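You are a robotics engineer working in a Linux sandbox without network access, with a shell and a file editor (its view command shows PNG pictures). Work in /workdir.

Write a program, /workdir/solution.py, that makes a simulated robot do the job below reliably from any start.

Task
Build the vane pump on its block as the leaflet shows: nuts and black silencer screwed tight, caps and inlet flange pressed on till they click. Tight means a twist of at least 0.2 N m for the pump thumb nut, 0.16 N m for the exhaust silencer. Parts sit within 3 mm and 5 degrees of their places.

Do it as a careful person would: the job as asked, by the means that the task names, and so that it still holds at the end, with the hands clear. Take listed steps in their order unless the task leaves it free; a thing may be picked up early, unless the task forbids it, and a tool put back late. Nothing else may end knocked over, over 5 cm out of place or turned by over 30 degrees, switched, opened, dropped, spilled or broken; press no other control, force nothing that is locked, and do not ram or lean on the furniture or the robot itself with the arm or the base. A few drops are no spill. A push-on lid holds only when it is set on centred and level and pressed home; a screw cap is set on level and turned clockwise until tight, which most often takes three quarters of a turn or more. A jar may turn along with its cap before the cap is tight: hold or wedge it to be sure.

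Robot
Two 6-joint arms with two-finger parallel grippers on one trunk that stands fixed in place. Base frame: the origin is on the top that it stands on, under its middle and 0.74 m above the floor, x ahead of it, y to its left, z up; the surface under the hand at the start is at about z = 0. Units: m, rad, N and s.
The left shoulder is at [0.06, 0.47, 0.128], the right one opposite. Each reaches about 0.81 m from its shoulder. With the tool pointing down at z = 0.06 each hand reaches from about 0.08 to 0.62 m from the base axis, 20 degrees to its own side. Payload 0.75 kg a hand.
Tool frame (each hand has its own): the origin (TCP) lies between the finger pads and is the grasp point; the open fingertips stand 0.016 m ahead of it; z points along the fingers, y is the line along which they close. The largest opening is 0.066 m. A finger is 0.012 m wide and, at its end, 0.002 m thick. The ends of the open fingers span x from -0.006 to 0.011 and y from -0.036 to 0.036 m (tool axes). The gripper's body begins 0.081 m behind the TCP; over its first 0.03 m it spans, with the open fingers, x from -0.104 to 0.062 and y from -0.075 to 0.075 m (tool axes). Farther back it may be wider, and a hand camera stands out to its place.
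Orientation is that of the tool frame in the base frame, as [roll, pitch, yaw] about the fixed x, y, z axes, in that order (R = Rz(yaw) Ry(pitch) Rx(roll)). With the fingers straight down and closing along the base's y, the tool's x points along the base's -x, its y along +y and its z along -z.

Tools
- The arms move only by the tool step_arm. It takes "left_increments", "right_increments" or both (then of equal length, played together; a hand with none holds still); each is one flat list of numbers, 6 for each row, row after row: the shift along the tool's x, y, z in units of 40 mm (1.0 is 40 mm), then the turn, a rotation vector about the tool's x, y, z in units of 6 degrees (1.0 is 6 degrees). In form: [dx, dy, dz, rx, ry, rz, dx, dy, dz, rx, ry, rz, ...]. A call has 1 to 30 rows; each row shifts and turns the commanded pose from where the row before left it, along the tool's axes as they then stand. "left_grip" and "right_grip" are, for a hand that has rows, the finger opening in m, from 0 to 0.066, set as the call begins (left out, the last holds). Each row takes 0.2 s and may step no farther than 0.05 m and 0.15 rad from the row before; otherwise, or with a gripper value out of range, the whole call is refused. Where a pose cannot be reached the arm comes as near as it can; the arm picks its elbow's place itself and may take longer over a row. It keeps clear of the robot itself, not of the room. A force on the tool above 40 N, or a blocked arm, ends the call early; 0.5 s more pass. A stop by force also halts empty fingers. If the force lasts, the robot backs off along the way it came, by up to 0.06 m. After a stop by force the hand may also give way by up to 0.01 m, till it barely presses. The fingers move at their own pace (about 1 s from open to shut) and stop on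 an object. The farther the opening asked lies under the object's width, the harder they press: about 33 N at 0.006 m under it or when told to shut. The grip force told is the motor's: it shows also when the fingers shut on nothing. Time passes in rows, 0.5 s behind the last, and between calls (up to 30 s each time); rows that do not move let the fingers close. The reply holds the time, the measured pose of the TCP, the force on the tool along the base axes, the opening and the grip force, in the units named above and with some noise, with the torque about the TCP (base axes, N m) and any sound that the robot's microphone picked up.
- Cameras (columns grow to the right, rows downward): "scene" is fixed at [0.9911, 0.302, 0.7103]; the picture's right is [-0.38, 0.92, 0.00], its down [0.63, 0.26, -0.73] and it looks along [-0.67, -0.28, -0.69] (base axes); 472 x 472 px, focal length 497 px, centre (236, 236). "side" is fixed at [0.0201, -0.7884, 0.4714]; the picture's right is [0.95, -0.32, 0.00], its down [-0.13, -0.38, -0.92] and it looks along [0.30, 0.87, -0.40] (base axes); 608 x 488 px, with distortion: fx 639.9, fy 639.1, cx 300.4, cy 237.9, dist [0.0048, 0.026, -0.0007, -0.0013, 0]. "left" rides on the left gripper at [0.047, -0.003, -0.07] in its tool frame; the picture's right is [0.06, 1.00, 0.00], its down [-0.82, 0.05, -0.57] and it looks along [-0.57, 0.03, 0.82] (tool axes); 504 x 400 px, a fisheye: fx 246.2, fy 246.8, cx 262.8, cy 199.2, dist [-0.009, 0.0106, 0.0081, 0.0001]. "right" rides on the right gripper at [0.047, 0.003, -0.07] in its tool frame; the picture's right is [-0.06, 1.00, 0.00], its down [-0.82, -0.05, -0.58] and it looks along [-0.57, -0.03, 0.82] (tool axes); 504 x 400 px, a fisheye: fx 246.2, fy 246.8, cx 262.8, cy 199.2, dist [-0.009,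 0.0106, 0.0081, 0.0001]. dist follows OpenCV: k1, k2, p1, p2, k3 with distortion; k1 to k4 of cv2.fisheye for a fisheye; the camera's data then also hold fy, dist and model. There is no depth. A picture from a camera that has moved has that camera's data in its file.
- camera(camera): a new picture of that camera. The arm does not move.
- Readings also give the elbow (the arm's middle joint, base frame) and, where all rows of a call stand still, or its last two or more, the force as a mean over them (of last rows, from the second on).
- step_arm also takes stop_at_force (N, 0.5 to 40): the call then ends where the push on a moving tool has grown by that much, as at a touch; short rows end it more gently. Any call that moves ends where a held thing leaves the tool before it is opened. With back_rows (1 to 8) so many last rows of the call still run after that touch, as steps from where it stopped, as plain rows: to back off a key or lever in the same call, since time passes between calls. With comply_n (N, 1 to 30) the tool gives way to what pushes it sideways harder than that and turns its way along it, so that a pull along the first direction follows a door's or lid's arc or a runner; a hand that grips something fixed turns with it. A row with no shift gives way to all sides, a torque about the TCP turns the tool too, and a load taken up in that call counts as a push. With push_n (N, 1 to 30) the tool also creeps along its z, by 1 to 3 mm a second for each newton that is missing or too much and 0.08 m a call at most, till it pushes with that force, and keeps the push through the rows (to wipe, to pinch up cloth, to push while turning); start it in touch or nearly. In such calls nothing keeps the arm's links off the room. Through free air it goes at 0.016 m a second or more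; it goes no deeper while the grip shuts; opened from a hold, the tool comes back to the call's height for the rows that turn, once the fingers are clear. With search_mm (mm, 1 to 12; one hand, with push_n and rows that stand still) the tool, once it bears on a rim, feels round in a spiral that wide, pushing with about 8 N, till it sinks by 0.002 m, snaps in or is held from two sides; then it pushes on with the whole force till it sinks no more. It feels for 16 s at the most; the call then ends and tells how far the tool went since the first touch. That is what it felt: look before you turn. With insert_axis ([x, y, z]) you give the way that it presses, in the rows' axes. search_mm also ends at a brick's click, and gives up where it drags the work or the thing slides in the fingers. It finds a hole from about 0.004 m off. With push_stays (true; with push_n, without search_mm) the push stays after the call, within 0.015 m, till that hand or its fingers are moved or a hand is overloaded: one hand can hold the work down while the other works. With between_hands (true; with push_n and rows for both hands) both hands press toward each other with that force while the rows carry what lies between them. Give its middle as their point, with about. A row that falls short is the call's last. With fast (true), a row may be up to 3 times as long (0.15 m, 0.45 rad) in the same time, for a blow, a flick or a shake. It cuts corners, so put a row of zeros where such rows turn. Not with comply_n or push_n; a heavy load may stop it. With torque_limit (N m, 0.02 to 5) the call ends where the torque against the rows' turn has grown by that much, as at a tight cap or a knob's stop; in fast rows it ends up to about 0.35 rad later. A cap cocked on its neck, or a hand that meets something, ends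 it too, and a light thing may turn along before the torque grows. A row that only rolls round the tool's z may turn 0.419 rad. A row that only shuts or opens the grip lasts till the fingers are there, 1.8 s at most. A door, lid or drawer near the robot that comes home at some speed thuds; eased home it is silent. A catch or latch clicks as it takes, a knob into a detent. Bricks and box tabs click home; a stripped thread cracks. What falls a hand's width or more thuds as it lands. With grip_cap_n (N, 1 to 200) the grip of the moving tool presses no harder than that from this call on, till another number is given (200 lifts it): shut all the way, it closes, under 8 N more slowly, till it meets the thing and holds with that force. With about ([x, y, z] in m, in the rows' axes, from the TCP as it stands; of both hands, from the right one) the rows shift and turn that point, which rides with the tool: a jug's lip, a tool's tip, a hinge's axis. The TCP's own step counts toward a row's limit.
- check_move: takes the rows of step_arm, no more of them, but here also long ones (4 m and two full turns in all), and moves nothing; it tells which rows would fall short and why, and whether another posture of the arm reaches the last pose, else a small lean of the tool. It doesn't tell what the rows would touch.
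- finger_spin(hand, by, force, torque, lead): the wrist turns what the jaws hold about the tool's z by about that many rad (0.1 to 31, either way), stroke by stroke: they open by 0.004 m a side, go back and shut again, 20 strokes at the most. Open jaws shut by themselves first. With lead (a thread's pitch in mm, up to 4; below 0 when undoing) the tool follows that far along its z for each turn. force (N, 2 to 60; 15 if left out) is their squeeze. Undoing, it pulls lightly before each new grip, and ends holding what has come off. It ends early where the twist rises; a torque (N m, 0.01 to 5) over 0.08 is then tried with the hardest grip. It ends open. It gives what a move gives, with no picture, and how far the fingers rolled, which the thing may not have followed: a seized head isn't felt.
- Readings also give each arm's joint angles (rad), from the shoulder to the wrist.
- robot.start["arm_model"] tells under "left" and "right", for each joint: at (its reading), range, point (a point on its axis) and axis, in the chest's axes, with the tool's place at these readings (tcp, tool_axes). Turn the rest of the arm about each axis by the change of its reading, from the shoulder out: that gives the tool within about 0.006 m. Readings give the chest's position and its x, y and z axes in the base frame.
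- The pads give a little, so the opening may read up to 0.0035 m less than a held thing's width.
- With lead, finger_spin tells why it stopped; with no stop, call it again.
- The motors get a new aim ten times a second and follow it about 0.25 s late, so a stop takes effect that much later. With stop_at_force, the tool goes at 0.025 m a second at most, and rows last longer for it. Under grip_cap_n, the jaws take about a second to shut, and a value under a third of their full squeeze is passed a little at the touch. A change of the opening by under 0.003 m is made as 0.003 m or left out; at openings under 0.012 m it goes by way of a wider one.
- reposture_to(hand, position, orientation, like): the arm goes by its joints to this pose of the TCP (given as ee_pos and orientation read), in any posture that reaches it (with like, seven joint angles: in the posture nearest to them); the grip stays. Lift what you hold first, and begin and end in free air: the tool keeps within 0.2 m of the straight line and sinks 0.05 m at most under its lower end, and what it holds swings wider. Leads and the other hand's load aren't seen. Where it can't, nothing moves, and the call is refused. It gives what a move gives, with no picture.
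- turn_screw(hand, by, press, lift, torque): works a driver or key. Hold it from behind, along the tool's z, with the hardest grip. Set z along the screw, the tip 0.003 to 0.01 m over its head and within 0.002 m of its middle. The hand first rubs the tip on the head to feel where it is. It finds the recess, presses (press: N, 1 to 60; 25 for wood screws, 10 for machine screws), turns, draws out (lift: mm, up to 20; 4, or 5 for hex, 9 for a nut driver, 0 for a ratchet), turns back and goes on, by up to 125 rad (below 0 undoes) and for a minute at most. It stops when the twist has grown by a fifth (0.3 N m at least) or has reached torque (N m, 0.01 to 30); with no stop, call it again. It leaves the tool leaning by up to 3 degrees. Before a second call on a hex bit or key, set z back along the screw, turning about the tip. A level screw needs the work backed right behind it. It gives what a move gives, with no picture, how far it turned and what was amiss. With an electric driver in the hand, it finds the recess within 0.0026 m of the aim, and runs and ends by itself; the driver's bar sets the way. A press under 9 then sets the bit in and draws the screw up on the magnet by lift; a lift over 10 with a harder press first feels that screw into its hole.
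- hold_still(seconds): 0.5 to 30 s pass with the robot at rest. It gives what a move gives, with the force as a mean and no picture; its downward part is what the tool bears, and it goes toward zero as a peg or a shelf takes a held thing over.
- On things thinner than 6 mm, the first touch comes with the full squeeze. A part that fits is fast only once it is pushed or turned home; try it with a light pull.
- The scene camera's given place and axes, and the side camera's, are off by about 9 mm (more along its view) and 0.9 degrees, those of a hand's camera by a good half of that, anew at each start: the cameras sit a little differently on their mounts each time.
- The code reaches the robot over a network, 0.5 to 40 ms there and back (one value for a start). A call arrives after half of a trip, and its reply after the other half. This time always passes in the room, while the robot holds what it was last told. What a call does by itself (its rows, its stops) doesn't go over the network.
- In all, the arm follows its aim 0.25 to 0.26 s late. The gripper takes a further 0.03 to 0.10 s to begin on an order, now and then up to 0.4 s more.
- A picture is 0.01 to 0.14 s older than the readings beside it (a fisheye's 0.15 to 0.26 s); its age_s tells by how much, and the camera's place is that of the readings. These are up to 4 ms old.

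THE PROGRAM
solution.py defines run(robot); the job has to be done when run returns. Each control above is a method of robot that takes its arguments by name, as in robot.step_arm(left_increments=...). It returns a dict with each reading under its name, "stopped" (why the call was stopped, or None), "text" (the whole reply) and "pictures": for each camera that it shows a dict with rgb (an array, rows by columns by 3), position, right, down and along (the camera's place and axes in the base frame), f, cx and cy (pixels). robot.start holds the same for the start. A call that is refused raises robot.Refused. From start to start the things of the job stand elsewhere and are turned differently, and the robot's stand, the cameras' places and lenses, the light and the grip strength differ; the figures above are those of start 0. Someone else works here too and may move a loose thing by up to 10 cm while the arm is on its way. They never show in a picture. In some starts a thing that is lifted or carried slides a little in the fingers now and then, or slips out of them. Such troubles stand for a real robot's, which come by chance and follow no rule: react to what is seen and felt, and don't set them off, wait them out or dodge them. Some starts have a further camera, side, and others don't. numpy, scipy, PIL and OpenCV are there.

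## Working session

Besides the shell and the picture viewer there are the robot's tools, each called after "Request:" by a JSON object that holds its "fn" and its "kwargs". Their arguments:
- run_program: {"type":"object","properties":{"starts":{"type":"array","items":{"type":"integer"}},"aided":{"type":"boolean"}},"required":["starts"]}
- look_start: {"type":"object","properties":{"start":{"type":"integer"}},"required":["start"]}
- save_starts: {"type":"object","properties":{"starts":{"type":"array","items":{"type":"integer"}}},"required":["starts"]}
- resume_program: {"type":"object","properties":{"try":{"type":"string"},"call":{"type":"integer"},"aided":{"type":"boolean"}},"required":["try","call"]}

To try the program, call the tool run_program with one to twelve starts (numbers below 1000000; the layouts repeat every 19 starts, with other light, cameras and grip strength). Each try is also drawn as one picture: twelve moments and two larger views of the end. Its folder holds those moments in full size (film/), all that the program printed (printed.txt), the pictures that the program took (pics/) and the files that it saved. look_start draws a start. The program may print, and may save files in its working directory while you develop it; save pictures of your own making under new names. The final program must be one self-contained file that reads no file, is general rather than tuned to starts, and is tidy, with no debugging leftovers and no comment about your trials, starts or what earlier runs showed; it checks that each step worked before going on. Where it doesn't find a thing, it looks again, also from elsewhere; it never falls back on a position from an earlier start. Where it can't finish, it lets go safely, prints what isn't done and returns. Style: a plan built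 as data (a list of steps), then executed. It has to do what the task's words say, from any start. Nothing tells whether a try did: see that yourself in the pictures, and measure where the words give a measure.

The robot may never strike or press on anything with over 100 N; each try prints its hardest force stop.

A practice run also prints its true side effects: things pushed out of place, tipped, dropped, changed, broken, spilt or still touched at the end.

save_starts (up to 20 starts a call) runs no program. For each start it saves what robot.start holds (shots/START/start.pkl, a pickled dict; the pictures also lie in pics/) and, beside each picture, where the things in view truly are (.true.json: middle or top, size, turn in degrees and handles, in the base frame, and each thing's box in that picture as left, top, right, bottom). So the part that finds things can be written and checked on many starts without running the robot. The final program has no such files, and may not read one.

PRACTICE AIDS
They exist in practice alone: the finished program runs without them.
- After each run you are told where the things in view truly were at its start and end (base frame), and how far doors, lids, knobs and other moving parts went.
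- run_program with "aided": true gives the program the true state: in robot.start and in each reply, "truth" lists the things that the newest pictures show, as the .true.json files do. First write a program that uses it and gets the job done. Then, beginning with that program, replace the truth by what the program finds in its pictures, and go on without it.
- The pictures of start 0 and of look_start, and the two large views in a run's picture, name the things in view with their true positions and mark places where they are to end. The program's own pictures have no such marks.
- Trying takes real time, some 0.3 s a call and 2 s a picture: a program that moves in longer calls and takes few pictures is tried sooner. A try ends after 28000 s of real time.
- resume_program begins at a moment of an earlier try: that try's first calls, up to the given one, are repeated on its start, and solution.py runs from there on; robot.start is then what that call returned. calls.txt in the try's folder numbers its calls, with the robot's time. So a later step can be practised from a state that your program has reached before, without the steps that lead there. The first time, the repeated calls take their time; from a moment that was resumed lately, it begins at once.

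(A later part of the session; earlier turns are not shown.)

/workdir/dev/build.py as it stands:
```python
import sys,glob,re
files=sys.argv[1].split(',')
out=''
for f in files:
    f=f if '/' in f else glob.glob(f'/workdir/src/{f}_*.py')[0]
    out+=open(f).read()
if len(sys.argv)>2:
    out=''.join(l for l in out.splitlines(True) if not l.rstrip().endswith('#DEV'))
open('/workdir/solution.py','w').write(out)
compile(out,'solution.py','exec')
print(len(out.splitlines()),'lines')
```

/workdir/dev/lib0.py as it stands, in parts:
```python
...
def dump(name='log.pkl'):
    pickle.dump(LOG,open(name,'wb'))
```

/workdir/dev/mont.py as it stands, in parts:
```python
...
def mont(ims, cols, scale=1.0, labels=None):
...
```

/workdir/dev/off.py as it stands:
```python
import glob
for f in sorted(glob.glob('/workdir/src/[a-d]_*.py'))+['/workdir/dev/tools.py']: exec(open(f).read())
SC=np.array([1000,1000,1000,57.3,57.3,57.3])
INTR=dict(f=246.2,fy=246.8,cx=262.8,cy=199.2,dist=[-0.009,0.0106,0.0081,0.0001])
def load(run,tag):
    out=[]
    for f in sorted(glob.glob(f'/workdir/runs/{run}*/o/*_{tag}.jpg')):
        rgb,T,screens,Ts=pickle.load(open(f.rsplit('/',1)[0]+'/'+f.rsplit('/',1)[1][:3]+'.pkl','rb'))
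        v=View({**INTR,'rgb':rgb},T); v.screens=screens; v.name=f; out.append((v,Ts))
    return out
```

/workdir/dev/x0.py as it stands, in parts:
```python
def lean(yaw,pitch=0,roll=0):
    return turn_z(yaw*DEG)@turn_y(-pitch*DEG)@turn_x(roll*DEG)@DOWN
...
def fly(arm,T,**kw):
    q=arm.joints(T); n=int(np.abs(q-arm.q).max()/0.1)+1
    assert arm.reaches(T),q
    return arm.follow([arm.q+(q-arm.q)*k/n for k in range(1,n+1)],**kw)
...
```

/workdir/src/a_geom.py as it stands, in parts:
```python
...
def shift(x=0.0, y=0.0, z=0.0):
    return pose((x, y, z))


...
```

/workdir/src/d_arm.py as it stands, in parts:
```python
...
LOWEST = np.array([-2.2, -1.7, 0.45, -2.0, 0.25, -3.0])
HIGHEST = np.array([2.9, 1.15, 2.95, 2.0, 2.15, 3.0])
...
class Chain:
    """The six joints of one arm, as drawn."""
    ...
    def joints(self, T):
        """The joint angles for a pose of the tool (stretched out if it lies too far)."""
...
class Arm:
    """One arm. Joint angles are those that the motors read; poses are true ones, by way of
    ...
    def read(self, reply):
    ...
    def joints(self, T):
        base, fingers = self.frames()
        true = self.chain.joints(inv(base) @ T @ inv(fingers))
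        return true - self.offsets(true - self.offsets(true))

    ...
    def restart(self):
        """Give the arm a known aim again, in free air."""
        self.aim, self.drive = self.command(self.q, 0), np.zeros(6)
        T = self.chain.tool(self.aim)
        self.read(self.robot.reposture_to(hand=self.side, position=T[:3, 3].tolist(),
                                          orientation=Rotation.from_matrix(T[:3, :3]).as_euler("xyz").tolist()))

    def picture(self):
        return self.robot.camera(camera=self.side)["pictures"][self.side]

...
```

View /workdir/v/a.png

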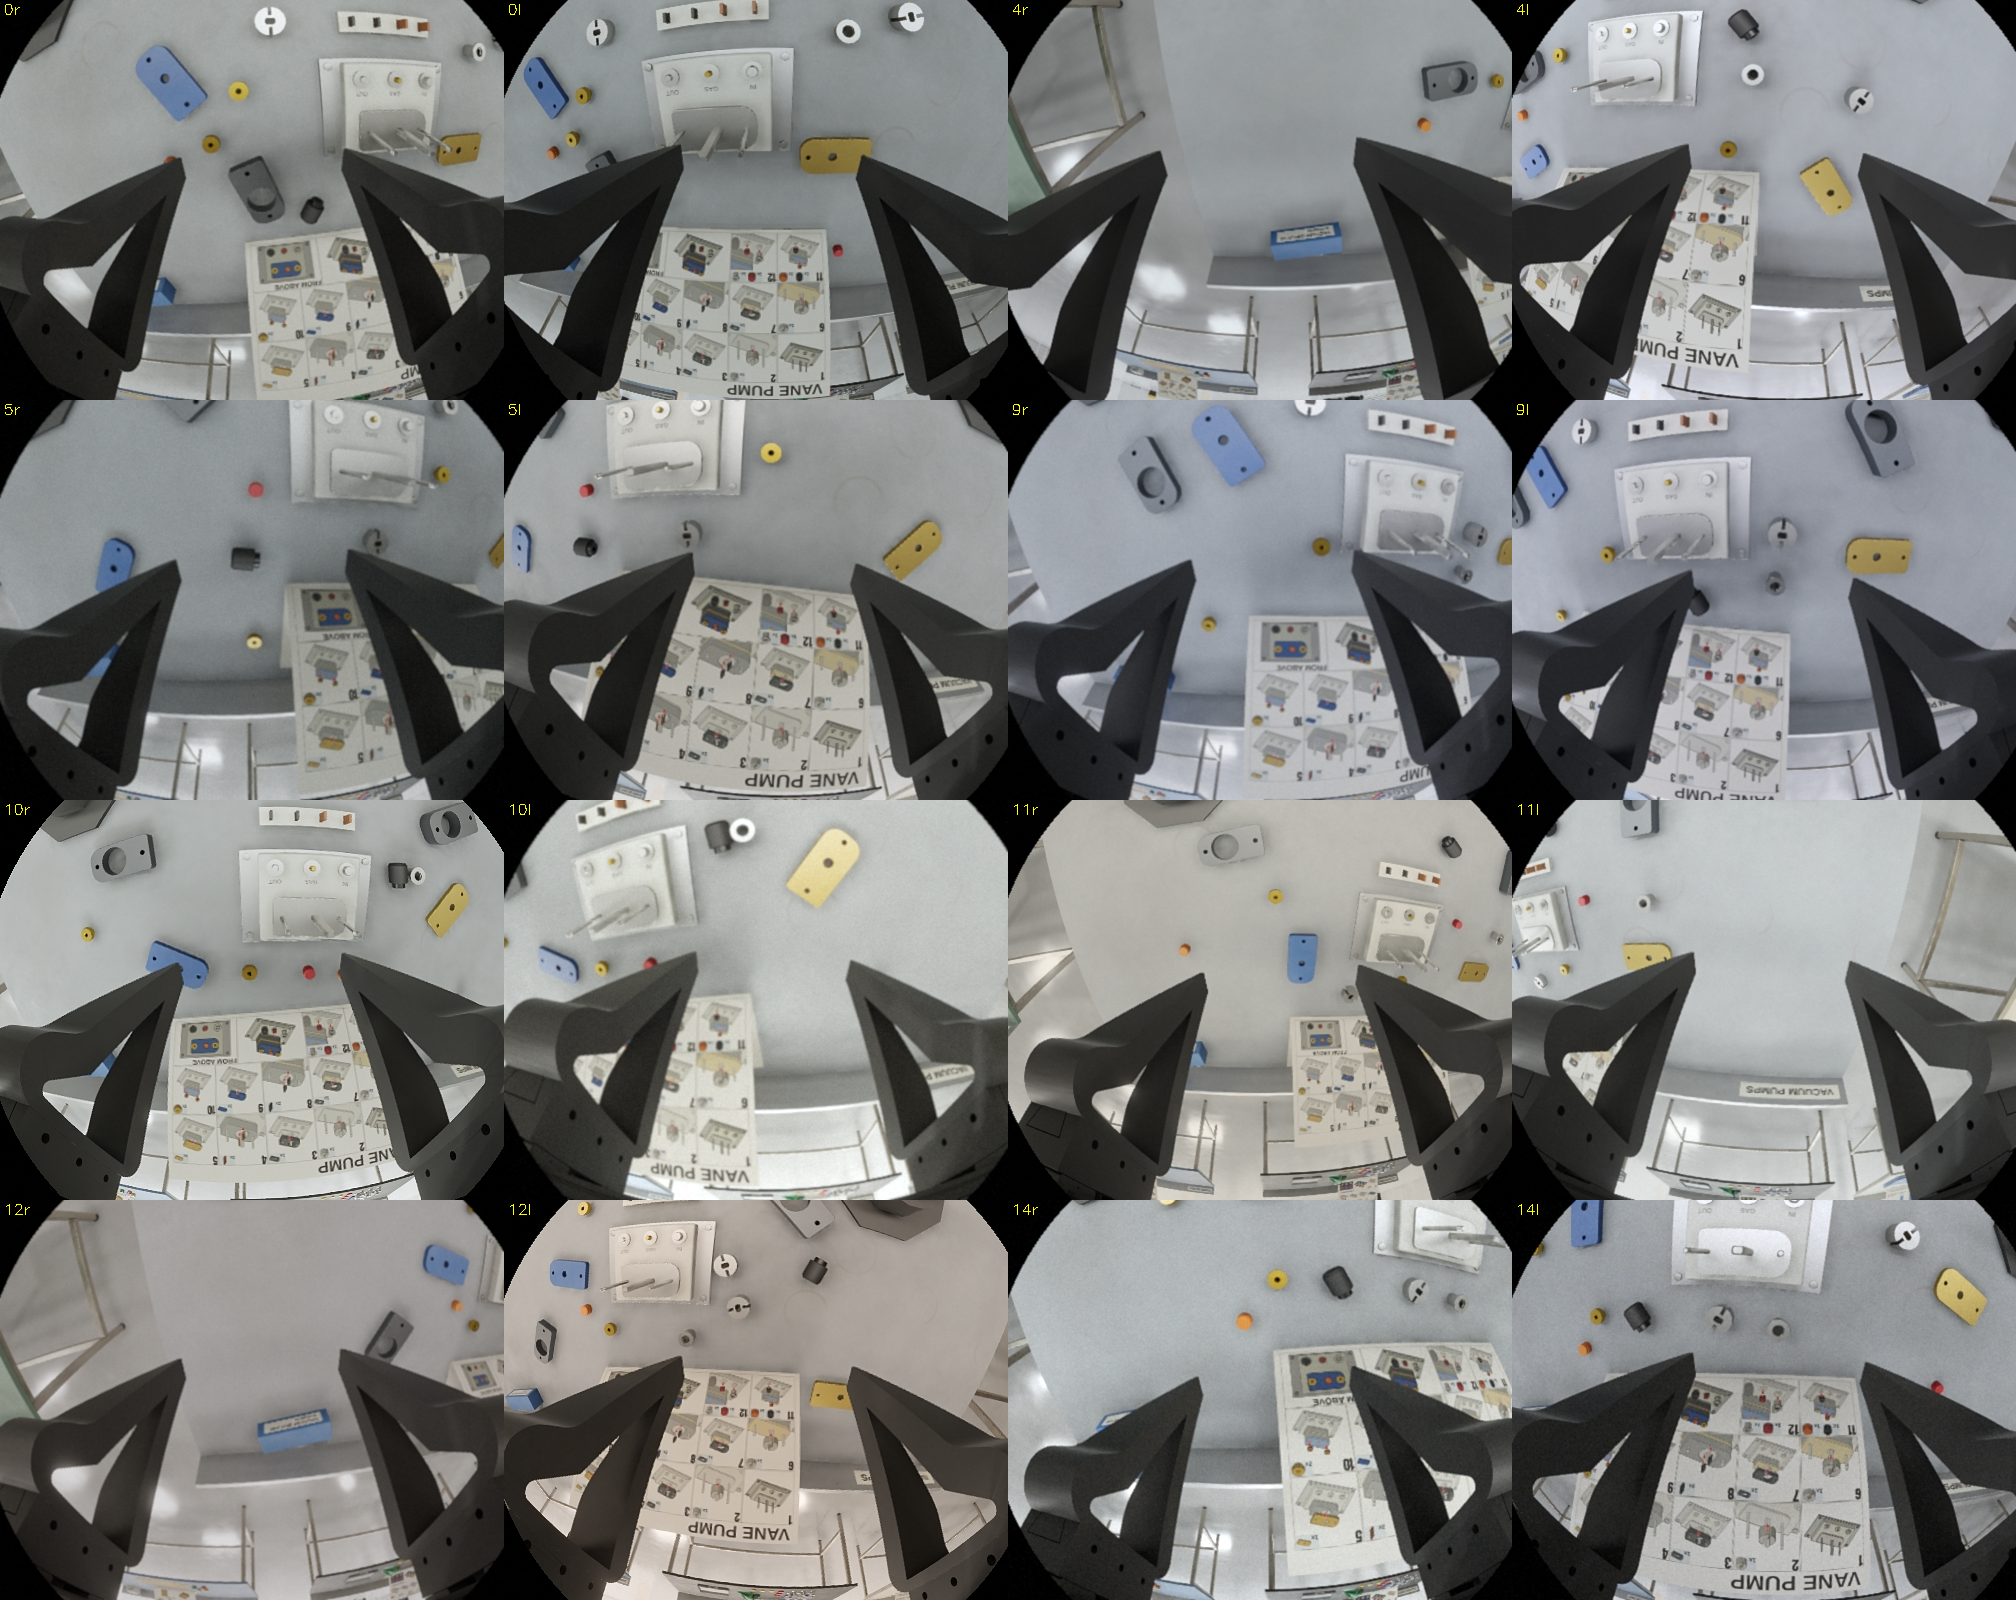

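```bash
cd /workdir; cat > dev/sv0.py <<'E'
exec(open('/workdir/dev/off.py').read()); exec(open('/workdir/dev/x0.py').read().split('def truth')[0])
for s in range(19):
    st=pickle.load(open(f'shots/{s}/start.pkl','rb'))
    print(s,[np.round(st[k],2) for k in ('left_ee_pos','left_orientation','right_ee_pos','right_orientation')],st['left_finger_gap'])
SURVEY=[(0.30,0.42,0.28,0,0),(0.36,0.42,0.28,10,30),(0.32,0.17,0.28,0,28),(0.28,0.17,0.27,0,0),(0.3,0.14,0.27,-45,0),(0.24,0.17,0.28,-90,25),(0.24,0.22,0.27,-90,0),(0.3,0.42,0.28,-90,0),(0.25,0.24,0.28,-170,10)]
ch=Chain('left')
for x,y,z,yaw,p in SURVEY:
    q=ch.joints(shift(x,y,z)@lean(yaw,p)); print(q,(q>LOWEST).all() and (q<HIGHEST).all())
E
python3 dev/sv0.py
```

```text
0 [array([0.33, 0.13, 0.26]), array([ 3.13, -0.01,  3.14]), array([ 0.33, -0.14,  0.26]), array([-3.13, -0.01, -3.14])] 0.066
1 [array([0.34, 0.1 , 0.26]), array([ 3.13, -0.01,  3.14]), array([ 0.32, -0.14,  0.26]), array([-3.13, -0.01, -3.14])] 0.0661
2 [array([0.31, 0.16, 0.26]), array([ 3.13, -0.01,  3.14]), array([ 0.27, -0.11,  0.3 ]), array([-3.13, -0.01, -3.14])] 0.066
3 [array([0.34, 0.1 , 0.26]), array([ 3.13, -0.01,  3.14]), array([ 0.32, -0.15,  0.26]), array([-3.13, -0.01, -3.14])] 0.0659
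4 [array([0.35, 0.31, 0.3 ]), array([ 3.14, -0.01,  3.14]), array([ 0.3 , -0.47,  0.33]), array([ 3.14, -0.01,  3.14])] 0.0659
5 [array([0.32, 0.14, 0.26]), array([ 3.13, -0.01,  3.14]), array([ 0.32, -0.15,  0.26]), array([-3.13, -0.01,  3.14])] 0.0661
6 [array([0.31, 0.18, 0.27]), array([ 3.14, -0.  , -3.14]), array([ 0.29, -0.03,  0.26]), array([-3.13, -0.  , -3.14])] 0.066
7 [array([0.3 , 0.2 , 0.31]), array([ 3.14, -0.  , -3.14]), array([ 0.33, -0.13,  0.26]), array([-3.13, -0.01, -3.14])] 0.0659
8 [array([0.31, 0.16, 0.26]), array([ 3.14, -0.01,  3.14]), array([ 0.32, -0.15,  0.26]), array([-3.13, -0.01, -3.14])] 0.0661
9 [array([0.35, 0.07, 0.26]), array([ 3.13, -0.01,  3.14]), array([ 0.34, -0.24,  0.27]), array([-3.14, -0.01,  3.14])] 0.0659
10 [array([0.34, 0.11, 0.26]), array([ 3.13, -0.01,  3.14]), array([ 0.31, -0.18,  0.31]), array([-3.13, -0.01, -3.14])] 0.066
11 [array([0.3 , 0.47, 0.33]), array([ 3.14, -0.01,  3.14]), array([ 0.27, -0.32,  0.37]), array([-3.14, -0.  , -3.14])] 0.066
12 [array([0.29, 0.31, 0.35]), array([ 3.14, -0.01, -3.14]), array([ 0.3 , -0.47,  0.33]), array([-3.14, -0.01, -3.14])] 0.0659
13 [array([0.4 , 0.47, 0.28]), array([ 3.14, -0.01, -3.14]), array([ 0.35, -0.31,  0.29]), array([-3.14, -0.01, -3.14])] 0.0661
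14 [array([0.29, 0.04, 0.26]), array([ 3.13, -0.  ,  3.14]), array([ 0.34, -0.24,  0.27]), array([-3.14, -0.01,  3.14])] 0.0661
15 [array([0.28, 0.06, 0.26]), array([ 3.13, -0.01,  3.14]), array([ 0.31, -0.18,  0.29]), array([-3.14, -0.01, -3.14])] 0.066
16 [array([0.31, 0.16, 0.29]), array([ 3.13, -0.01,  3.14]), array([ 0.34, -0.1 ,  0.26]), array([-3.13, -0.01, -3.14])] 0.0659
17 [array([0.34, 0.1 , 0.26]), array([ 3.13, -0.01,  3.14]), array([ 0.31, -0.17,  0.27]), array([-3.13, -0.01,  3.14])] 0.066
18 [array([0.32, 0.16, 0.26]), array([ 3.13, -0.01,  3.14]), array([ 0.33, -0.12,  0.26]), array([-3.13, -0.01, -3.14])] 0.0659
[ 0.205 -0.362  1.765 -0.     1.739  0.205] True
[ 0.322 -0.48   1.946 -0.257  1.217  0.53 ] True
[ 1.065 -0.051  1.536 -0.428  1.419  1.079] True
[ 0.938  0.053  1.365 -0.     1.723  0.938] True
[ 0.942  0.185  1.192 -0.     1.765  0.157] True
[ 0.875 -0.254  1.733  0.283  1.329 -0.717] True
[ 0.947 -0.162  1.613  0.     1.691 -0.624] True
[ 0.205 -0.362  1.765  0.     1.739 -1.365] True
[ 0.785 -0.13   1.555  0.147  1.815 -2.154] True
```

```bash
cd /workdir; cat > dev/x7.py <<'E'
SURVEY=[(0.30,0.42,0.28,0,0),(0.36,0.42,0.28,10,30),(0.30,0.17,0.28,0,28),(0.28,0.17,0.27,0,0),(0.28,0.14,0.27,-45,0),(0.24,0.17,0.28,-90,25),(0.24,0.22,0.27,-90,0),(0.25,0.24,0.28,-170,10),(0.3,0.42,0.28,-90,0)]
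def run(robot):
    arms=[Arm(robot,s) for s in ('left','right')]; log=[]
    for a in arms:
        a.restart(); sg=-a.chain.sign; fly(a,shift(0.3,0.45*sg,0.3)@lean(0))
    for a in arms:
        sg=-a.chain.sign
        for x,y,z,yaw,p in SURVEY:
            fly(a,shift(x,y*sg,z)@lean(yaw*sg,p)); pic=a.picture(); log.append((a.side,a.q,a.gap,pic))
        fly(a,shift(0.3,0.45*sg,0.3)@lean(0))
    pickle.dump((robot.start,log),open('survey.pkl','wb'))
E
python3 dev/build.py a,b,c,d,dev/dbg.py,dev/x0.py,dev/x7.py
```

```text
878 lines
```

Request:
{"fn": "run_program", "kwargs": {"starts": [100,101,102,103,104,105,106,107,108,109], "aided": true}}

```text
start 100: the program ran to its end; ended at 75 s after 42 calls; force stops 0; side effects: none; picture: runs/018_start100/film.png
truly, at the start (base frame, m): tall rotor middle [0.061, 0.122, 0.015], turned 58.0 degrees; tall stator middle [0.082, 0.266, 0.015], turned 26.0 degrees; dividing plate middle [0.383, 0.378, 0.005], turned -37.0 degrees; short rotor middle [0.392, 0.028, 0.01], turned -84.0 degrees; short stator middle [0.159, -0.24, 0.01], turned 39.0 degrees; end plate middle [0.413, -0.385, 0.006], turned -33.0 degrees; brown vane middle [0.14, 0.054, 0.019], turned -90.0 degrees; brown vane middle [0.14, 0.018, 0.019], turned -90.0 degrees; black vane middle [0.14, -0.018, 0.014], turned -90.0 degrees; black vane middle [0.14, -0.054, 0.014], turned -90.0 degrees; pump thumb nut middle [0.275, 0.138, 0.009], turned 71.0 degrees; pump thumb nut middle [0.566, -0.164, 0.009], turned -97.0 degrees; shaft cap middle [0.141, -0.107, 0.009], turned 24.0 degrees; inlet flange middle [0.168, 0.13, 0.015], turned 170.0 degrees; ballast cap middle [0.316, -0.148, 0.009], turned 23.0 degrees; exhaust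 silencer middle [0.411, -0.167, 0.016], turned 81.0 degrees
truly, at the end (base frame, m): tall rotor middle [0.061, 0.122, 0.015], turned 58.0 degrees; tall stator middle [0.082, 0.266, 0.015], turned 26.0 degrees; dividing plate middle [0.383, 0.378, 0.005], turned -37.0 degrees; short rotor middle [0.392, 0.028, 0.01], turned -84.0 degrees; short stator middle [0.159, -0.24, 0.01], turned 39.0 degrees; end plate middle [0.413, -0.385, 0.006], turned -33.0 degrees; brown vane middle [0.14, 0.054, 0.019], turned -90.0 degrees; brown vane middle [0.14, 0.018, 0.019], turned -90.0 degrees; black vane middle [0.14, -0.018, 0.014], turned -90.0 degrees; black vane middle [0.14, -0.054, 0.014], turned -90.0 degrees; pump thumb nut middle [0.275, 0.138, 0.009], turned 71.0 degrees; shaft cap middle [0.141, -0.107, 0.009], turned 24.0 degrees; inlet flange middle [0.168, 0.13, 0.015], turned 170.0 degrees; ballast cap middle [0.316, -0.148, 0.009], turned 23.0 degrees; exhaust silencer middle [0.411, -0.167, 0.016], turned 81.0 degrees; vacuum grease carton middle [0.61, -0.52, 0.023], turned -81.0 degrees

start 101: the program ran to its end; ended at 76 s after 42 calls; force stops 0; side effects: none; picture: runs/018_start101/film.png
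truly, at the start (base frame, m): tall rotor middle [0.505, 0.303, 0.015], turned -35.0 degrees; tall stator middle [0.163, 0.299, 0.015], turned 162.0 degrees; dividing plate middle [0.329, 0.271, 0.005], turned -113.0 degrees; short rotor middle [0.298, -0.132, 0.01], turned 119.0 degrees; short stator middle [0.113, 0.038, 0.01], turned 106.0 degrees; end plate middle [0.123, -0.175, 0.006], turned 51.0 degrees; brown vane middle [0.19, 0.104, 0.019], turned -90.0 degrees; brown vane middle [0.19, 0.068, 0.019], turned -90.0 degrees; black vane middle [0.19, 0.032, 0.014], turned -90.0 degrees; black vane middle [0.19, -0.004, 0.014], turned -90.0 degrees; pump thumb nut middle [0.37, -0.121, 0.009], turned 90.0 degrees; pump thumb nut middle [0.282, -0.241, 0.009], turned -122.0 degrees; shaft cap middle [0.441, -0.245, 0.009], turned -29.0 degrees; inlet flange middle [0.472, 0.167, 0.015], turned -124.0 degrees; ballast cap middle [0.228, 0.099, 0.009], turned 38.0 degrees; exhaust silencer middle [0.334, 0.424, 0.016], turned -99.0 degrees
truly, at the end (base frame, m): tall rotor middle [0.505, 0.303, 0.015], turned -35.0 degrees; tall stator middle [0.163, 0.299, 0.015], turned 162.0 degrees; dividing plate middle [0.329, 0.271, 0.005], turned -113.0 degrees; short rotor middle [0.298, -0.132, 0.01], turned 119.0 degrees; short stator middle [0.113, 0.038, 0.01], turned 106.0 degrees; end plate middle [0.123, -0.175, 0.006], turned 51.0 degrees; brown vane middle [0.19, 0.104, 0.019], turned -90.0 degrees; brown vane middle [0.19, 0.068, 0.019], turned -90.0 degrees; black vane middle [0.19, 0.032, 0.014], turned -90.0 degrees; black vane middle [0.19, -0.004, 0.014], turned -90.0 degrees; pump thumb nut middle [0.37, -0.121, 0.009], turned 90.0 degrees;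 pump thumb nut middle [0.282, -0.241, 0.009], turned -122.0 degrees; shaft cap middle [0.441, -0.245, 0.009], turned -29.0 degrees; inlet flange middle [0.472, 0.167, 0.015], turned -124.0 degrees; ballast cap middle [0.228, 0.099, 0.009], turned 38.0 degrees; exhaust silencer middle [0.334, 0.424, 0.016], turned -99.0 degrees

start 102: the program ran to its end; ended at 76 s after 42 calls; force stops 0; side effects: none; picture: runs/018_start102/film.png
truly, at the start (base frame, m): tall rotor middle [0.252, -0.106, 0.015], turned 23.0 degrees; tall stator middle [0.214, 0.329, 0.015], turned -10.0 degrees; dividing plate middle [0.263, 0.209, 0.005], turned -105.0 degrees; short rotor middle [0.352, -0.311, 0.01], turned 164.0 degrees; short stator middle [0.174, -0.233, 0.01], turned 2.0 degrees; end plate middle [0.495, -0.182, 0.006], turned -79.0 degrees; brown vane middle [0.24, 0.104, 0.019], turned -90.0 degrees; brown vane middle [0.24, 0.068, 0.019], turned -90.0 degrees; black vane middle [0.24, 0.032, 0.014], turned -90.0 degrees; black vane middle [0.24, -0.004, 0.014], turned -90.0 degrees; pump thumb nut middle [0.309, -0.064, 0.009], turned -109.0 degrees; pump thumb nut middle [0.337, -0.125, 0.009], turned -97.0 degrees; shaft cap middle [0.419, 0.191, 0.009], turned 170.0 degrees; inlet flange middle [0.432, 0.285, 0.015], turned -106.0 degrees; ballast cap middle [0.107, 0.08, 0.009], turned 138.0 degrees; exhaust silencer middle [0.46, 0.36, 0.016], turned -25.0 degrees
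truly, at the end (base frame, m): tall rotor middle [0.252, -0.106, 0.015], turned 23.0 degrees; tall stator middle [0.214, 0.329, 0.015], turned -10.0 degrees; dividing plate middle [0.263, 0.209, 0.005], turned -105.0 degrees; short rotor middle [0.352, -0.311, 0.01], turned 164.0 degrees; short stator middle [0.174, -0.233, 0.01], turned 2.0 degrees; end plate middle [0.495, -0.182, 0.006], turned -79.0 degrees; brown vane middle [0.24, 0.104, 0.019], turned -90.0 degrees; brown vane middle [0.24, 0.068, 0.019], turned -90.0 degrees; black vane middle [0.24, 0.032, 0.014], turned -90.0 degrees; black vane middle [0.24, -0.004, 0.014], turned -90.0 degrees; pump thumb nut middle [0.309, -0.064, 0.009], turned -109.0 degrees; pump thumb nut middle [0.337, -0.125, 0.009], turned -97.0 degrees; shaft cap middle [0.419, 0.191, 0.009], turned 170.0 degrees; inlet flange middle [0.432, 0.285, 0.015], turned -106.0 degrees; ballast cap middle [0.107, 0.08, 0.009], turned 138.0 degrees; exhaust silencer middle [0.46, 0.36, 0.016], turned -25.0 degrees

start 103: the program ran to its end; ended at 76 s after 42 calls; force stops 0; side effects: none; picture: runs/018_start103/film.png
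truly, at the start (base frame, m): tall rotor middle [0.159, 0.133, 0.015], turned 172.0 degrees; tall stator middle [0.18, 0.353, 0.015], turned 22.0 degrees; dividing plate middle [0.408, 0.345, 0.005], turned 58.0 degrees; short rotor middle [0.241, -0.283, 0.01], turned -71.0 degrees; short stator middle [0.302, -0.136, 0.01], turned -68.0 degrees; end plate middle [0.428, -0.225, 0.006], turned 107.0 degrees; brown vane middle [0.24, 0.104, 0.019], turned -90.0 degrees; brown vane middle [0.24, 0.068, 0.019], turned -90.0 degrees; black vane middle [0.24, 0.032, 0.014], turned -90.0 degrees; black vane middle [0.24, -0.004, 0.014], turned -90.0 degrees; pump thumb nut middle [0.508, -0.004, 0.009], turned -135.0 degrees; pump thumb nut middle [0.504, -0.149, 0.009], turned 134.0 degrees; shaft cap middle [0.425, -0.115, 0.009], turned 68.0 degrees; inlet flange middle [0.382, 0.241, 0.015], turned -49.0 degrees; ballast cap middle [0.281, 0.249, 0.009], turned -171.0 degrees; exhaust silencer middle [0.502, 0.217, 0.016], turned 49.0 degrees
truly, at the end (base frame, m): tall rotor middle [0.159, 0.133, 0.015], turned 172.0 degrees; tall stator middle [0.18, 0.353, 0.015], turned 22.0 degrees; dividing plate middle [0.408, 0.345, 0.005], turned 58.0 degrees; short rotor middle [0.241, -0.283, 0.01], turned -71.0 degrees; short stator middle [0.302, -0.136, 0.01], turned -68.0 degrees; end plate middle [0.428, -0.225, 0.006], turned 107.0 degrees; brown vane middle [0.24, 0.104, 0.019], turned -90.0 degrees; brown vane middle [0.24, 0.068, 0.019], turned -90.0 degrees; black vane middle [0.24, 0.032, 0.014], turned -90.0 degrees; black vane middle [0.24, -0.004, 0.014], turned -90.0 degrees; pump thumb nut middle [0.508, -0.004, 0.009], turned -135.0 degrees;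 pump thumb nut middle [0.504, -0.149, 0.009], turned 134.0 degrees; shaft cap middle [0.425, -0.115, 0.009], turned 68.0 degrees; inlet flange middle [0.382, 0.241, 0.015], turned -49.0 degrees; ballast cap middle [0.281, 0.249, 0.009], turned -171.0 degrees; exhaust silencer middle [0.502, 0.217, 0.016], turned 49.0 degrees

start 104: the program ran to its end; ended at 75 s after 42 calls; force stops 0; side effects: none; picture: runs/018_start104/film.png
truly, at the start (base frame, m): tall rotor middle [0.389, 0.095, 0.015], turned -93.0 degrees; tall stator middle [0.241, 0.212, 0.015], turned 32.0 degrees; dividing plate middle [0.417, 0.247, 0.005], turned 95.0 degrees; short rotor middle [0.223, -0.197, 0.01], turned 82.0 degrees; short stator middle [0.3, -0.416, 0.01], turned -158.0 degrees; end plate middle [0.273, -0.304, 0.006], turned 29.0 degrees; brown vane middle [0.24, 0.004, 0.019], turned -90.0 degrees; brown vane middle [0.24, -0.032, 0.019], turned -90.0 degrees; black vane middle [0.24, -0.068, 0.014], turned -90.0 degrees; black vane middle [0.24, -0.104, 0.014], turned -90.0 degrees; pump thumb nut middle [0.422, -0.183, 0.009], turned 62.0 degrees; pump thumb nut middle [0.556, -0.37, 0.009], turned 178.0 degrees; shaft cap middle [0.166, -0.066, 0.009], turned 111.0 degrees; inlet flange middle [0.465, 0.09, 0.015], turned -138.0 degrees; ballast cap middle [0.083, -0.013, 0.009], turned -153.0 degrees; exhaust silencer middle [0.503, -0.033, 0.016], turned -155.0 degrees
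truly, at the end (base frame, m): tall rotor middle [0.389, 0.095, 0.015], turned -93.0 degrees; tall stator middle [0.241, 0.212, 0.015], turned 32.0 degrees; dividing plate middle [0.417, 0.247, 0.005], turned 95.0 degrees; short rotor middle [0.223, -0.197, 0.01], turned 82.0 degrees; short stator middle [0.3, -0.416, 0.01], turned -158.0 degrees; end plate middle [0.273, -0.304, 0.006], turned 29.0 degrees; brown vane middle [0.24, 0.004, 0.019], turned -90.0 degrees; brown vane middle [0.24, -0.032, 0.019], turned -90.0 degrees; black vane middle [0.24, -0.068, 0.014], turned -90.0 degrees; black vane middle [0.24, -0.104, 0.014], turned -90.0 degrees; pump thumb nut middle [0.422, -0.183, 0.009], turned 62.0 degrees; pump thumb nut middle [0.556, -0.37, 0.009], turned 178.0 degrees; shaft cap middle [0.166, -0.066, 0.009], turned 111.0 degrees; inlet flange middle [0.465, 0.09, 0.015], turned -138.0 degrees; ballast cap middle [0.083, -0.013, 0.009], turned -153.0 degrees; exhaust silencer middle [0.503, -0.033, 0.016], turned -155.0 degrees

start 105: the program ran to its end; ended at 76 s after 42 calls; force stops 0; side effects: none; picture: runs/018_start105/film.png
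truly, at the start (base frame, m): tall rotor middle [0.518, 0.284, 0.015], turned 57.0 degrees; tall stator middle [0.156, 0.145, 0.015], turned 119.0 degrees; dividing plate middle [0.31, 0.18, 0.005], turned -36.0 degrees; short rotor middle [0.102, -0.282, 0.01], turned -114.0 degrees; short stator middle [0.227, -0.384, 0.01], turned 93.0 degrees; end plate middle [0.42, -0.317, 0.006], turned -118.0 degrees; brown vane middle [0.19, -0.046, 0.019], turned -90.0 degrees; brown vane middle [0.19, -0.082, 0.019], turned -90.0 degrees; black vane middle [0.19, -0.118, 0.014], turned -90.0 degrees; black vane middle [0.19, -0.154, 0.014], turned -90.0 degrees; pump thumb nut middle [0.339, -0.481, 0.009], turned 49.0 degrees; pump thumb nut middle [0.436, -0.193, 0.009], turned -150.0 degrees; shaft cap middle [0.447, -0.028, 0.009], turned 155.0 degrees; inlet flange middle [0.26, 0.077, 0.015], turned 90.0 degrees; ballast cap middle [0.441, -0.093, 0.009], turned 150.0 degrees; exhaust silencer middle [0.266, 0.046, 0.016], turned 100.0 degrees
truly, at the end (base frame, m): tall rotor middle [0.518, 0.284, 0.015], turned 57.0 degrees; tall stator middle [0.156, 0.145, 0.015], turned 119.0 degrees; dividing plate middle [0.31, 0.18, 0.005], turned -36.0 degrees; short rotor middle [0.102, -0.282, 0.01], turned -114.0 degrees; short stator middle [0.227, -0.384, 0.01], turned 93.0 degrees; end plate middle [0.42, -0.317, 0.006], turned -118.0 degrees; brown vane middle [0.19, -0.046, 0.019], turned -90.0 degrees; brown vane middle [0.19, -0.082, 0.019], turned -90.0 degrees; black vane middle [0.19, -0.118, 0.014], turned -90.0 degrees; black vane middle [0.19, -0.154, 0.014], turned -90.0 degrees; pump thumb nut middle [0.339, -0.481, 0.009], turned 49.0 degrees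; pump thumb nut middle [0.436, -0.193, 0.009], turned -150.0 degrees; shaft cap middle [0.447, -0.028, 0.009], turned 155.0 degrees; inlet flange middle [0.26, 0.077, 0.015], turned 90.0 degrees; ballast cap middle [0.441, -0.093, 0.009], turned 150.0 degrees; exhaust silencer middle [0.266, 0.046, 0.016], turned 100.0 degrees

start 106: the program ran to its end; ended at 73 s after 42 calls; force stops 0; side effects: none; picture: runs/018_start106/film.png
truly, at the start (base frame, m): tall rotor middle [0.077, -0.203, 0.015], turned 140.0 degrees; tall stator middle [0.169, 0.248, 0.015], turned 2.0 degrees; dividing plate middle [0.45, 0.233, 0.005], turned -90.0 degrees; short rotor middle [0.519, -0.137, 0.01], turned -47.0 degrees; short stator middle [0.211, -0.382, 0.01], turned 100.0 degrees; end plate middle [0.434, -0.253, 0.006], turned 180.0 degrees; brown vane middle [0.24, 0.004, 0.019], turned -90.0 degrees; brown vane middle [0.24, -0.032, 0.019], turned -90.0 degrees; black vane middle [0.24, -0.068, 0.014], turned -90.0 degrees; black vane middle [0.24, -0.104, 0.014], turned -90.0 degrees; pump thumb nut middle [0.304, -0.308, 0.009], turned 135.0 degrees; pump thumb nut middle [0.481, -0.013, 0.009], turned 138.0 degrees; shaft cap middle [0.406, -0.489, 0.009], turned 116.0 degrees; inlet flange middle [0.337, 0.254, 0.015], turned 114.0 degrees; ballast cap middle [0.326, 0.103, 0.009], turned -141.0 degrees; exhaust silencer middle [0.165, 0.03, 0.016], turned -124.0 degrees
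truly, at the end (base frame, m): tall rotor middle [0.077, -0.203, 0.015], turned 140.0 degrees; tall stator middle [0.169, 0.248, 0.015], turned 2.0 degrees; dividing plate middle [0.45, 0.233, 0.005], turned -90.0 degrees; short rotor middle [0.519, -0.137, 0.01], turned -47.0 degrees; short stator middle [0.211, -0.382, 0.01], turned 100.0 degrees; end plate middle [0.434, -0.253, 0.006], turned 180.0 degrees; brown vane middle [0.24, 0.004, 0.019], turned -90.0 degrees; brown vane middle [0.24, -0.032, 0.019], turned -90.0 degrees; black vane middle [0.24, -0.068, 0.014], turned -90.0 degrees; black vane middle [0.24, -0.104, 0.014], turned -90.0 degrees; pump thumb nut middle [0.304, -0.308, 0.009], turned 135.0 degrees; pump thumb nut middle [0.481, -0.013, 0.009], turned 138.0 degrees; shaft cap middle [0.406, -0.489, 0.009], turned 116.0 degrees; inlet flange middle [0.337, 0.254, 0.015], turned 114.0 degrees; ballast cap middle [0.326, 0.103, 0.009], turned -141.0 degrees; exhaust silencer middle [0.165, 0.03, 0.016], turned -124.0 degrees

start 107: the program ran to its end; ended at 73 s after 42 calls; force stops 0; side effects: none; picture: runs/018_start107/film.png
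truly, at the start (base frame, m): tall rotor middle [0.331, 0.254, 0.015], turned -161.0 degrees; tall stator middle [0.15, 0.324, 0.015], turned 48.0 degrees; dividing plate middle [0.485, 0.464, 0.005], turned -89.0 degrees; short rotor middle [0.264, 0.226, 0.01], turned -67.0 degrees; short stator middle [0.426, -0.234, 0.01], turned 150.0 degrees; end plate middle [0.269, -0.113, 0.006], turned 80.0 degrees; brown vane middle [0.14, 0.154, 0.019], turned -90.0 degrees; brown vane middle [0.14, 0.118, 0.019], turned -90.0 degrees; black vane middle [0.14, 0.082, 0.014], turned -90.0 degrees; black vane middle [0.14, 0.046, 0.014], turned -90.0 degrees; pump thumb nut middle [0.387, -0.006, 0.009], turned -120.0 degrees; pump thumb nut middle [0.146, -0.055, 0.009], turned -75.0 degrees; shaft cap middle [0.348, -0.069, 0.009], turned 93.0 degrees; inlet flange middle [0.394, 0.166, 0.015], turned -128.0 degrees; ballast cap middle [0.099, 0.209, 0.009], turned -15.0 degrees; exhaust silencer middle [0.253, 0.368, 0.016], turned 161.0 degrees
truly, at the end (base frame, m): tall rotor middle [0.331, 0.254, 0.015], turned -161.0 degrees; tall stator middle [0.15, 0.324, 0.015], turned 48.0 degrees; dividing plate middle [0.485, 0.464, 0.005], turned -89.0 degrees; short rotor middle [0.264, 0.226, 0.01], turned -67.0 degrees; short stator middle [0.426, -0.234, 0.01], turned 150.0 degrees; end plate middle [0.269, -0.113, 0.006], turned 80.0 degrees; brown vane middle [0.14, 0.154, 0.019], turned -90.0 degrees; brown vane middle [0.14, 0.118, 0.019], turned -90.0 degrees; black vane middle [0.14, 0.082, 0.014], turned -90.0 degrees; black vane middle [0.14, 0.046, 0.014], turned -90.0 degrees; pump thumb nut middle [0.387, -0.006, 0.009], turned -120.0 degrees; pump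 thumb nut middle [0.146, -0.055, 0.009], turned -75.0 degrees; shaft cap middle [0.348, -0.069, 0.009], turned 93.0 degrees; inlet flange middle [0.394, 0.166, 0.015], turned -128.0 degrees; ballast cap middle [0.099, 0.209, 0.009], turned -15.0 degrees; exhaust silencer middle [0.253, 0.368, 0.016], turned 161.0 degrees

start 108: the program ran to its end; ended at 76 s after 42 calls; force stops 0; side effects: none; picture: runs/018_start108/film.png
truly, at the start (base frame, m): tall rotor middle [0.107, -0.009, 0.015], turned 123.0 degrees; tall stator middle [0.253, 0.204, 0.015], turned 77.0 degrees; dividing plate middle [0.209, 0.327, 0.005], turned 165.0 degrees; short rotor middle [0.374, -0.363, 0.01], turned 0.0 degrees; short stator middle [0.479, -0.305, 0.01], turned 84.0 degrees; end plate middle [0.3, -0.221, 0.006], turned -82.0 degrees; brown vane middle [0.19, 0.054, 0.019], turned -90.0 degrees; brown vane middle [0.19, 0.018, 0.019], turned -90.0 degrees; black vane middle [0.19, -0.018, 0.014], turned -90.0 degrees; black vane middle [0.19, -0.054, 0.014], turned -90.0 degrees; pump thumb nut middle [0.47, -0.144, 0.009], turned 164.0 degrees; pump thumb nut middle [0.08, -0.166, 0.009], turned -30.0 degrees; shaft cap middle [0.194, -0.255, 0.009], turned 153.0 degrees; inlet flange middle [0.398, 0.168, 0.015], turned 30.0 degrees; ballast cap middle [0.067, 0.095, 0.009], turned -36.0 degrees; exhaust silencer middle [0.446, -0.08, 0.016], turned 158.0 degrees
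truly, at the end (base frame, m): tall rotor middle [0.107, -0.009, 0.015], turned 123.0 degrees; tall stator middle [0.253, 0.204, 0.015], turned 77.0 degrees; dividing plate middle [0.209, 0.327, 0.005], turned 165.0 degrees; short rotor middle [0.374, -0.363, 0.01], turned 0.0 degrees; short stator middle [0.479, -0.305, 0.01], turned 84.0 degrees; end plate middle [0.3, -0.221, 0.006], turned -82.0 degrees; brown vane middle [0.19, 0.054, 0.019], turned -90.0 degrees; brown vane middle [0.19, 0.018, 0.019], turned -90.0 degrees; black vane middle [0.19, -0.018, 0.014], turned -90.0 degrees; black vane middle [0.19, -0.054, 0.014], turned -90.0 degrees; pump thumb nut middle [0.47, -0.144, 0.009], turned 164.0 degrees; pump thumb nut middle [0.08, -0.166, 0.009], turned -30.0 degrees; shaft cap middle [0.194, -0.255, 0.009], turned 153.0 degrees; inlet flange middle [0.398, 0.168, 0.015], turned 30.0 degrees; ballast cap middle [0.067, 0.095, 0.009], turned -36.0 degrees; exhaust silencer middle [0.446, -0.08, 0.016], turned 158.0 degrees

start 109: the program ran to its end; ended at 77 s after 42 calls; force stops 0; side effects: none; picture: runs/018_start109/film.png
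truly, at the start (base frame, m): tall rotor middle [0.182, 0.197, 0.015], turned -130.0 degrees; tall stator middle [0.019, 0.214, 0.015], turned 81.0 degrees; dividing plate middle [0.237, 0.328, 0.005], turned 75.0 degrees; short rotor middle [0.33, -0.029, 0.01], turned -118.0 degrees; short stator middle [0.021, -0.131, 0.01], turned -3.0 degrees; end plate middle [0.158, -0.247, 0.006], turned -2.0 degrees; brown vane middle [0.09, 0.054, 0.019], turned -90.0 degrees; brown vane middle [0.09, 0.018, 0.019], turned -90.0 degrees; black vane middle [0.09, -0.018, 0.014], turned -90.0 degrees; black vane middle [0.09, -0.054, 0.014], turned -90.0 degrees; pump thumb nut middle [0.325, -0.233, 0.009], turned -97.0 degrees; pump thumb nut middle [0.195, -0.365, 0.009], turned 96.0 degrees; shaft cap middle [0.383, -0.28, 0.009], turned -30.0 degrees; inlet flange middle [0.336, 0.05, 0.015], turned -46.0 degrees; ballast cap middle [0.399, 0.342, 0.009], turned -103.0 degrees; exhaust silencer middle [0.329, -0.152, 0.016], turned 32.0 degrees
truly, at the end (base frame, m): tall rotor middle [0.182, 0.197, 0.015], turned -130.0 degrees; tall stator middle [0.019, 0.214, 0.015], turned 81.0 degrees; dividing plate middle [0.237, 0.328, 0.005], turned 75.0 degrees; short rotor middle [0.33, -0.029, 0.01], turned -118.0 degrees; short stator middle [0.021, -0.131, 0.01], turned -3.0 degrees; end plate middle [0.158, -0.247, 0.006], turned -2.0 degrees; brown vane middle [0.09, 0.054, 0.019], turned -90.0 degrees; brown vane middle [0.09, 0.018, 0.019], turned -90.0 degrees; black vane middle [0.09, -0.018, 0.014], turned -90.0 degrees; black vane middle [0.09, -0.054, 0.014], turned -90.0 degrees; pump thumb nut middle [0.325, -0.233, 0.009], turned -97.0 degrees; pump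 thumb nut middle [0.195, -0.365, 0.009], turned 96.0 degrees; shaft cap middle [0.383, -0.28, 0.009], turned -30.0 degrees; inlet flange middle [0.336, 0.05, 0.015], turned -46.0 degrees; ballast cap middle [0.399, 0.342, 0.009], turned -103.0 degrees; exhaust silencer middle [0.329, -0.152, 0.016], turned 32.0 degrees
```

```bash
cd /workdir; ls runs
```

```text
002_start6
003_start0
004_start0
005_start5
006_start5
007_start4
007_start5
008_start0
009_start0
010_start0
011_start0
012_start0
013_start0
014_start0
015_start0
016_start0
017_start0
018_start100
018_start101
018_start102
018_start103
018_start104
018_start105
018_start106
018_start107
018_start108
018_start109
```

```bash
cd /workdir; cat > dev/sv.py <<'E'
exec(open('/workdir/dev/off.py').read())
from lay import layout,rack
class Mock:
    def __init__(s,start): s.start=start
def survey(S):
    start,log=pickle.load(open(glob.glob(f'/workdir/runs/*_start{S}/survey.pkl')[0],'rb'))
    return Mock(start),log
E
python3 - <<'E'
exec(open('/workdir/dev/sv.py').read())
r,log=survey(109)
cv2.imwrite('v/a.png',mont([l[3]['rgb'][:,:,::-1].copy() for l in log],5,0.78,[str(i) for i in range(18)]))
E
```

```text
(no output)
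```

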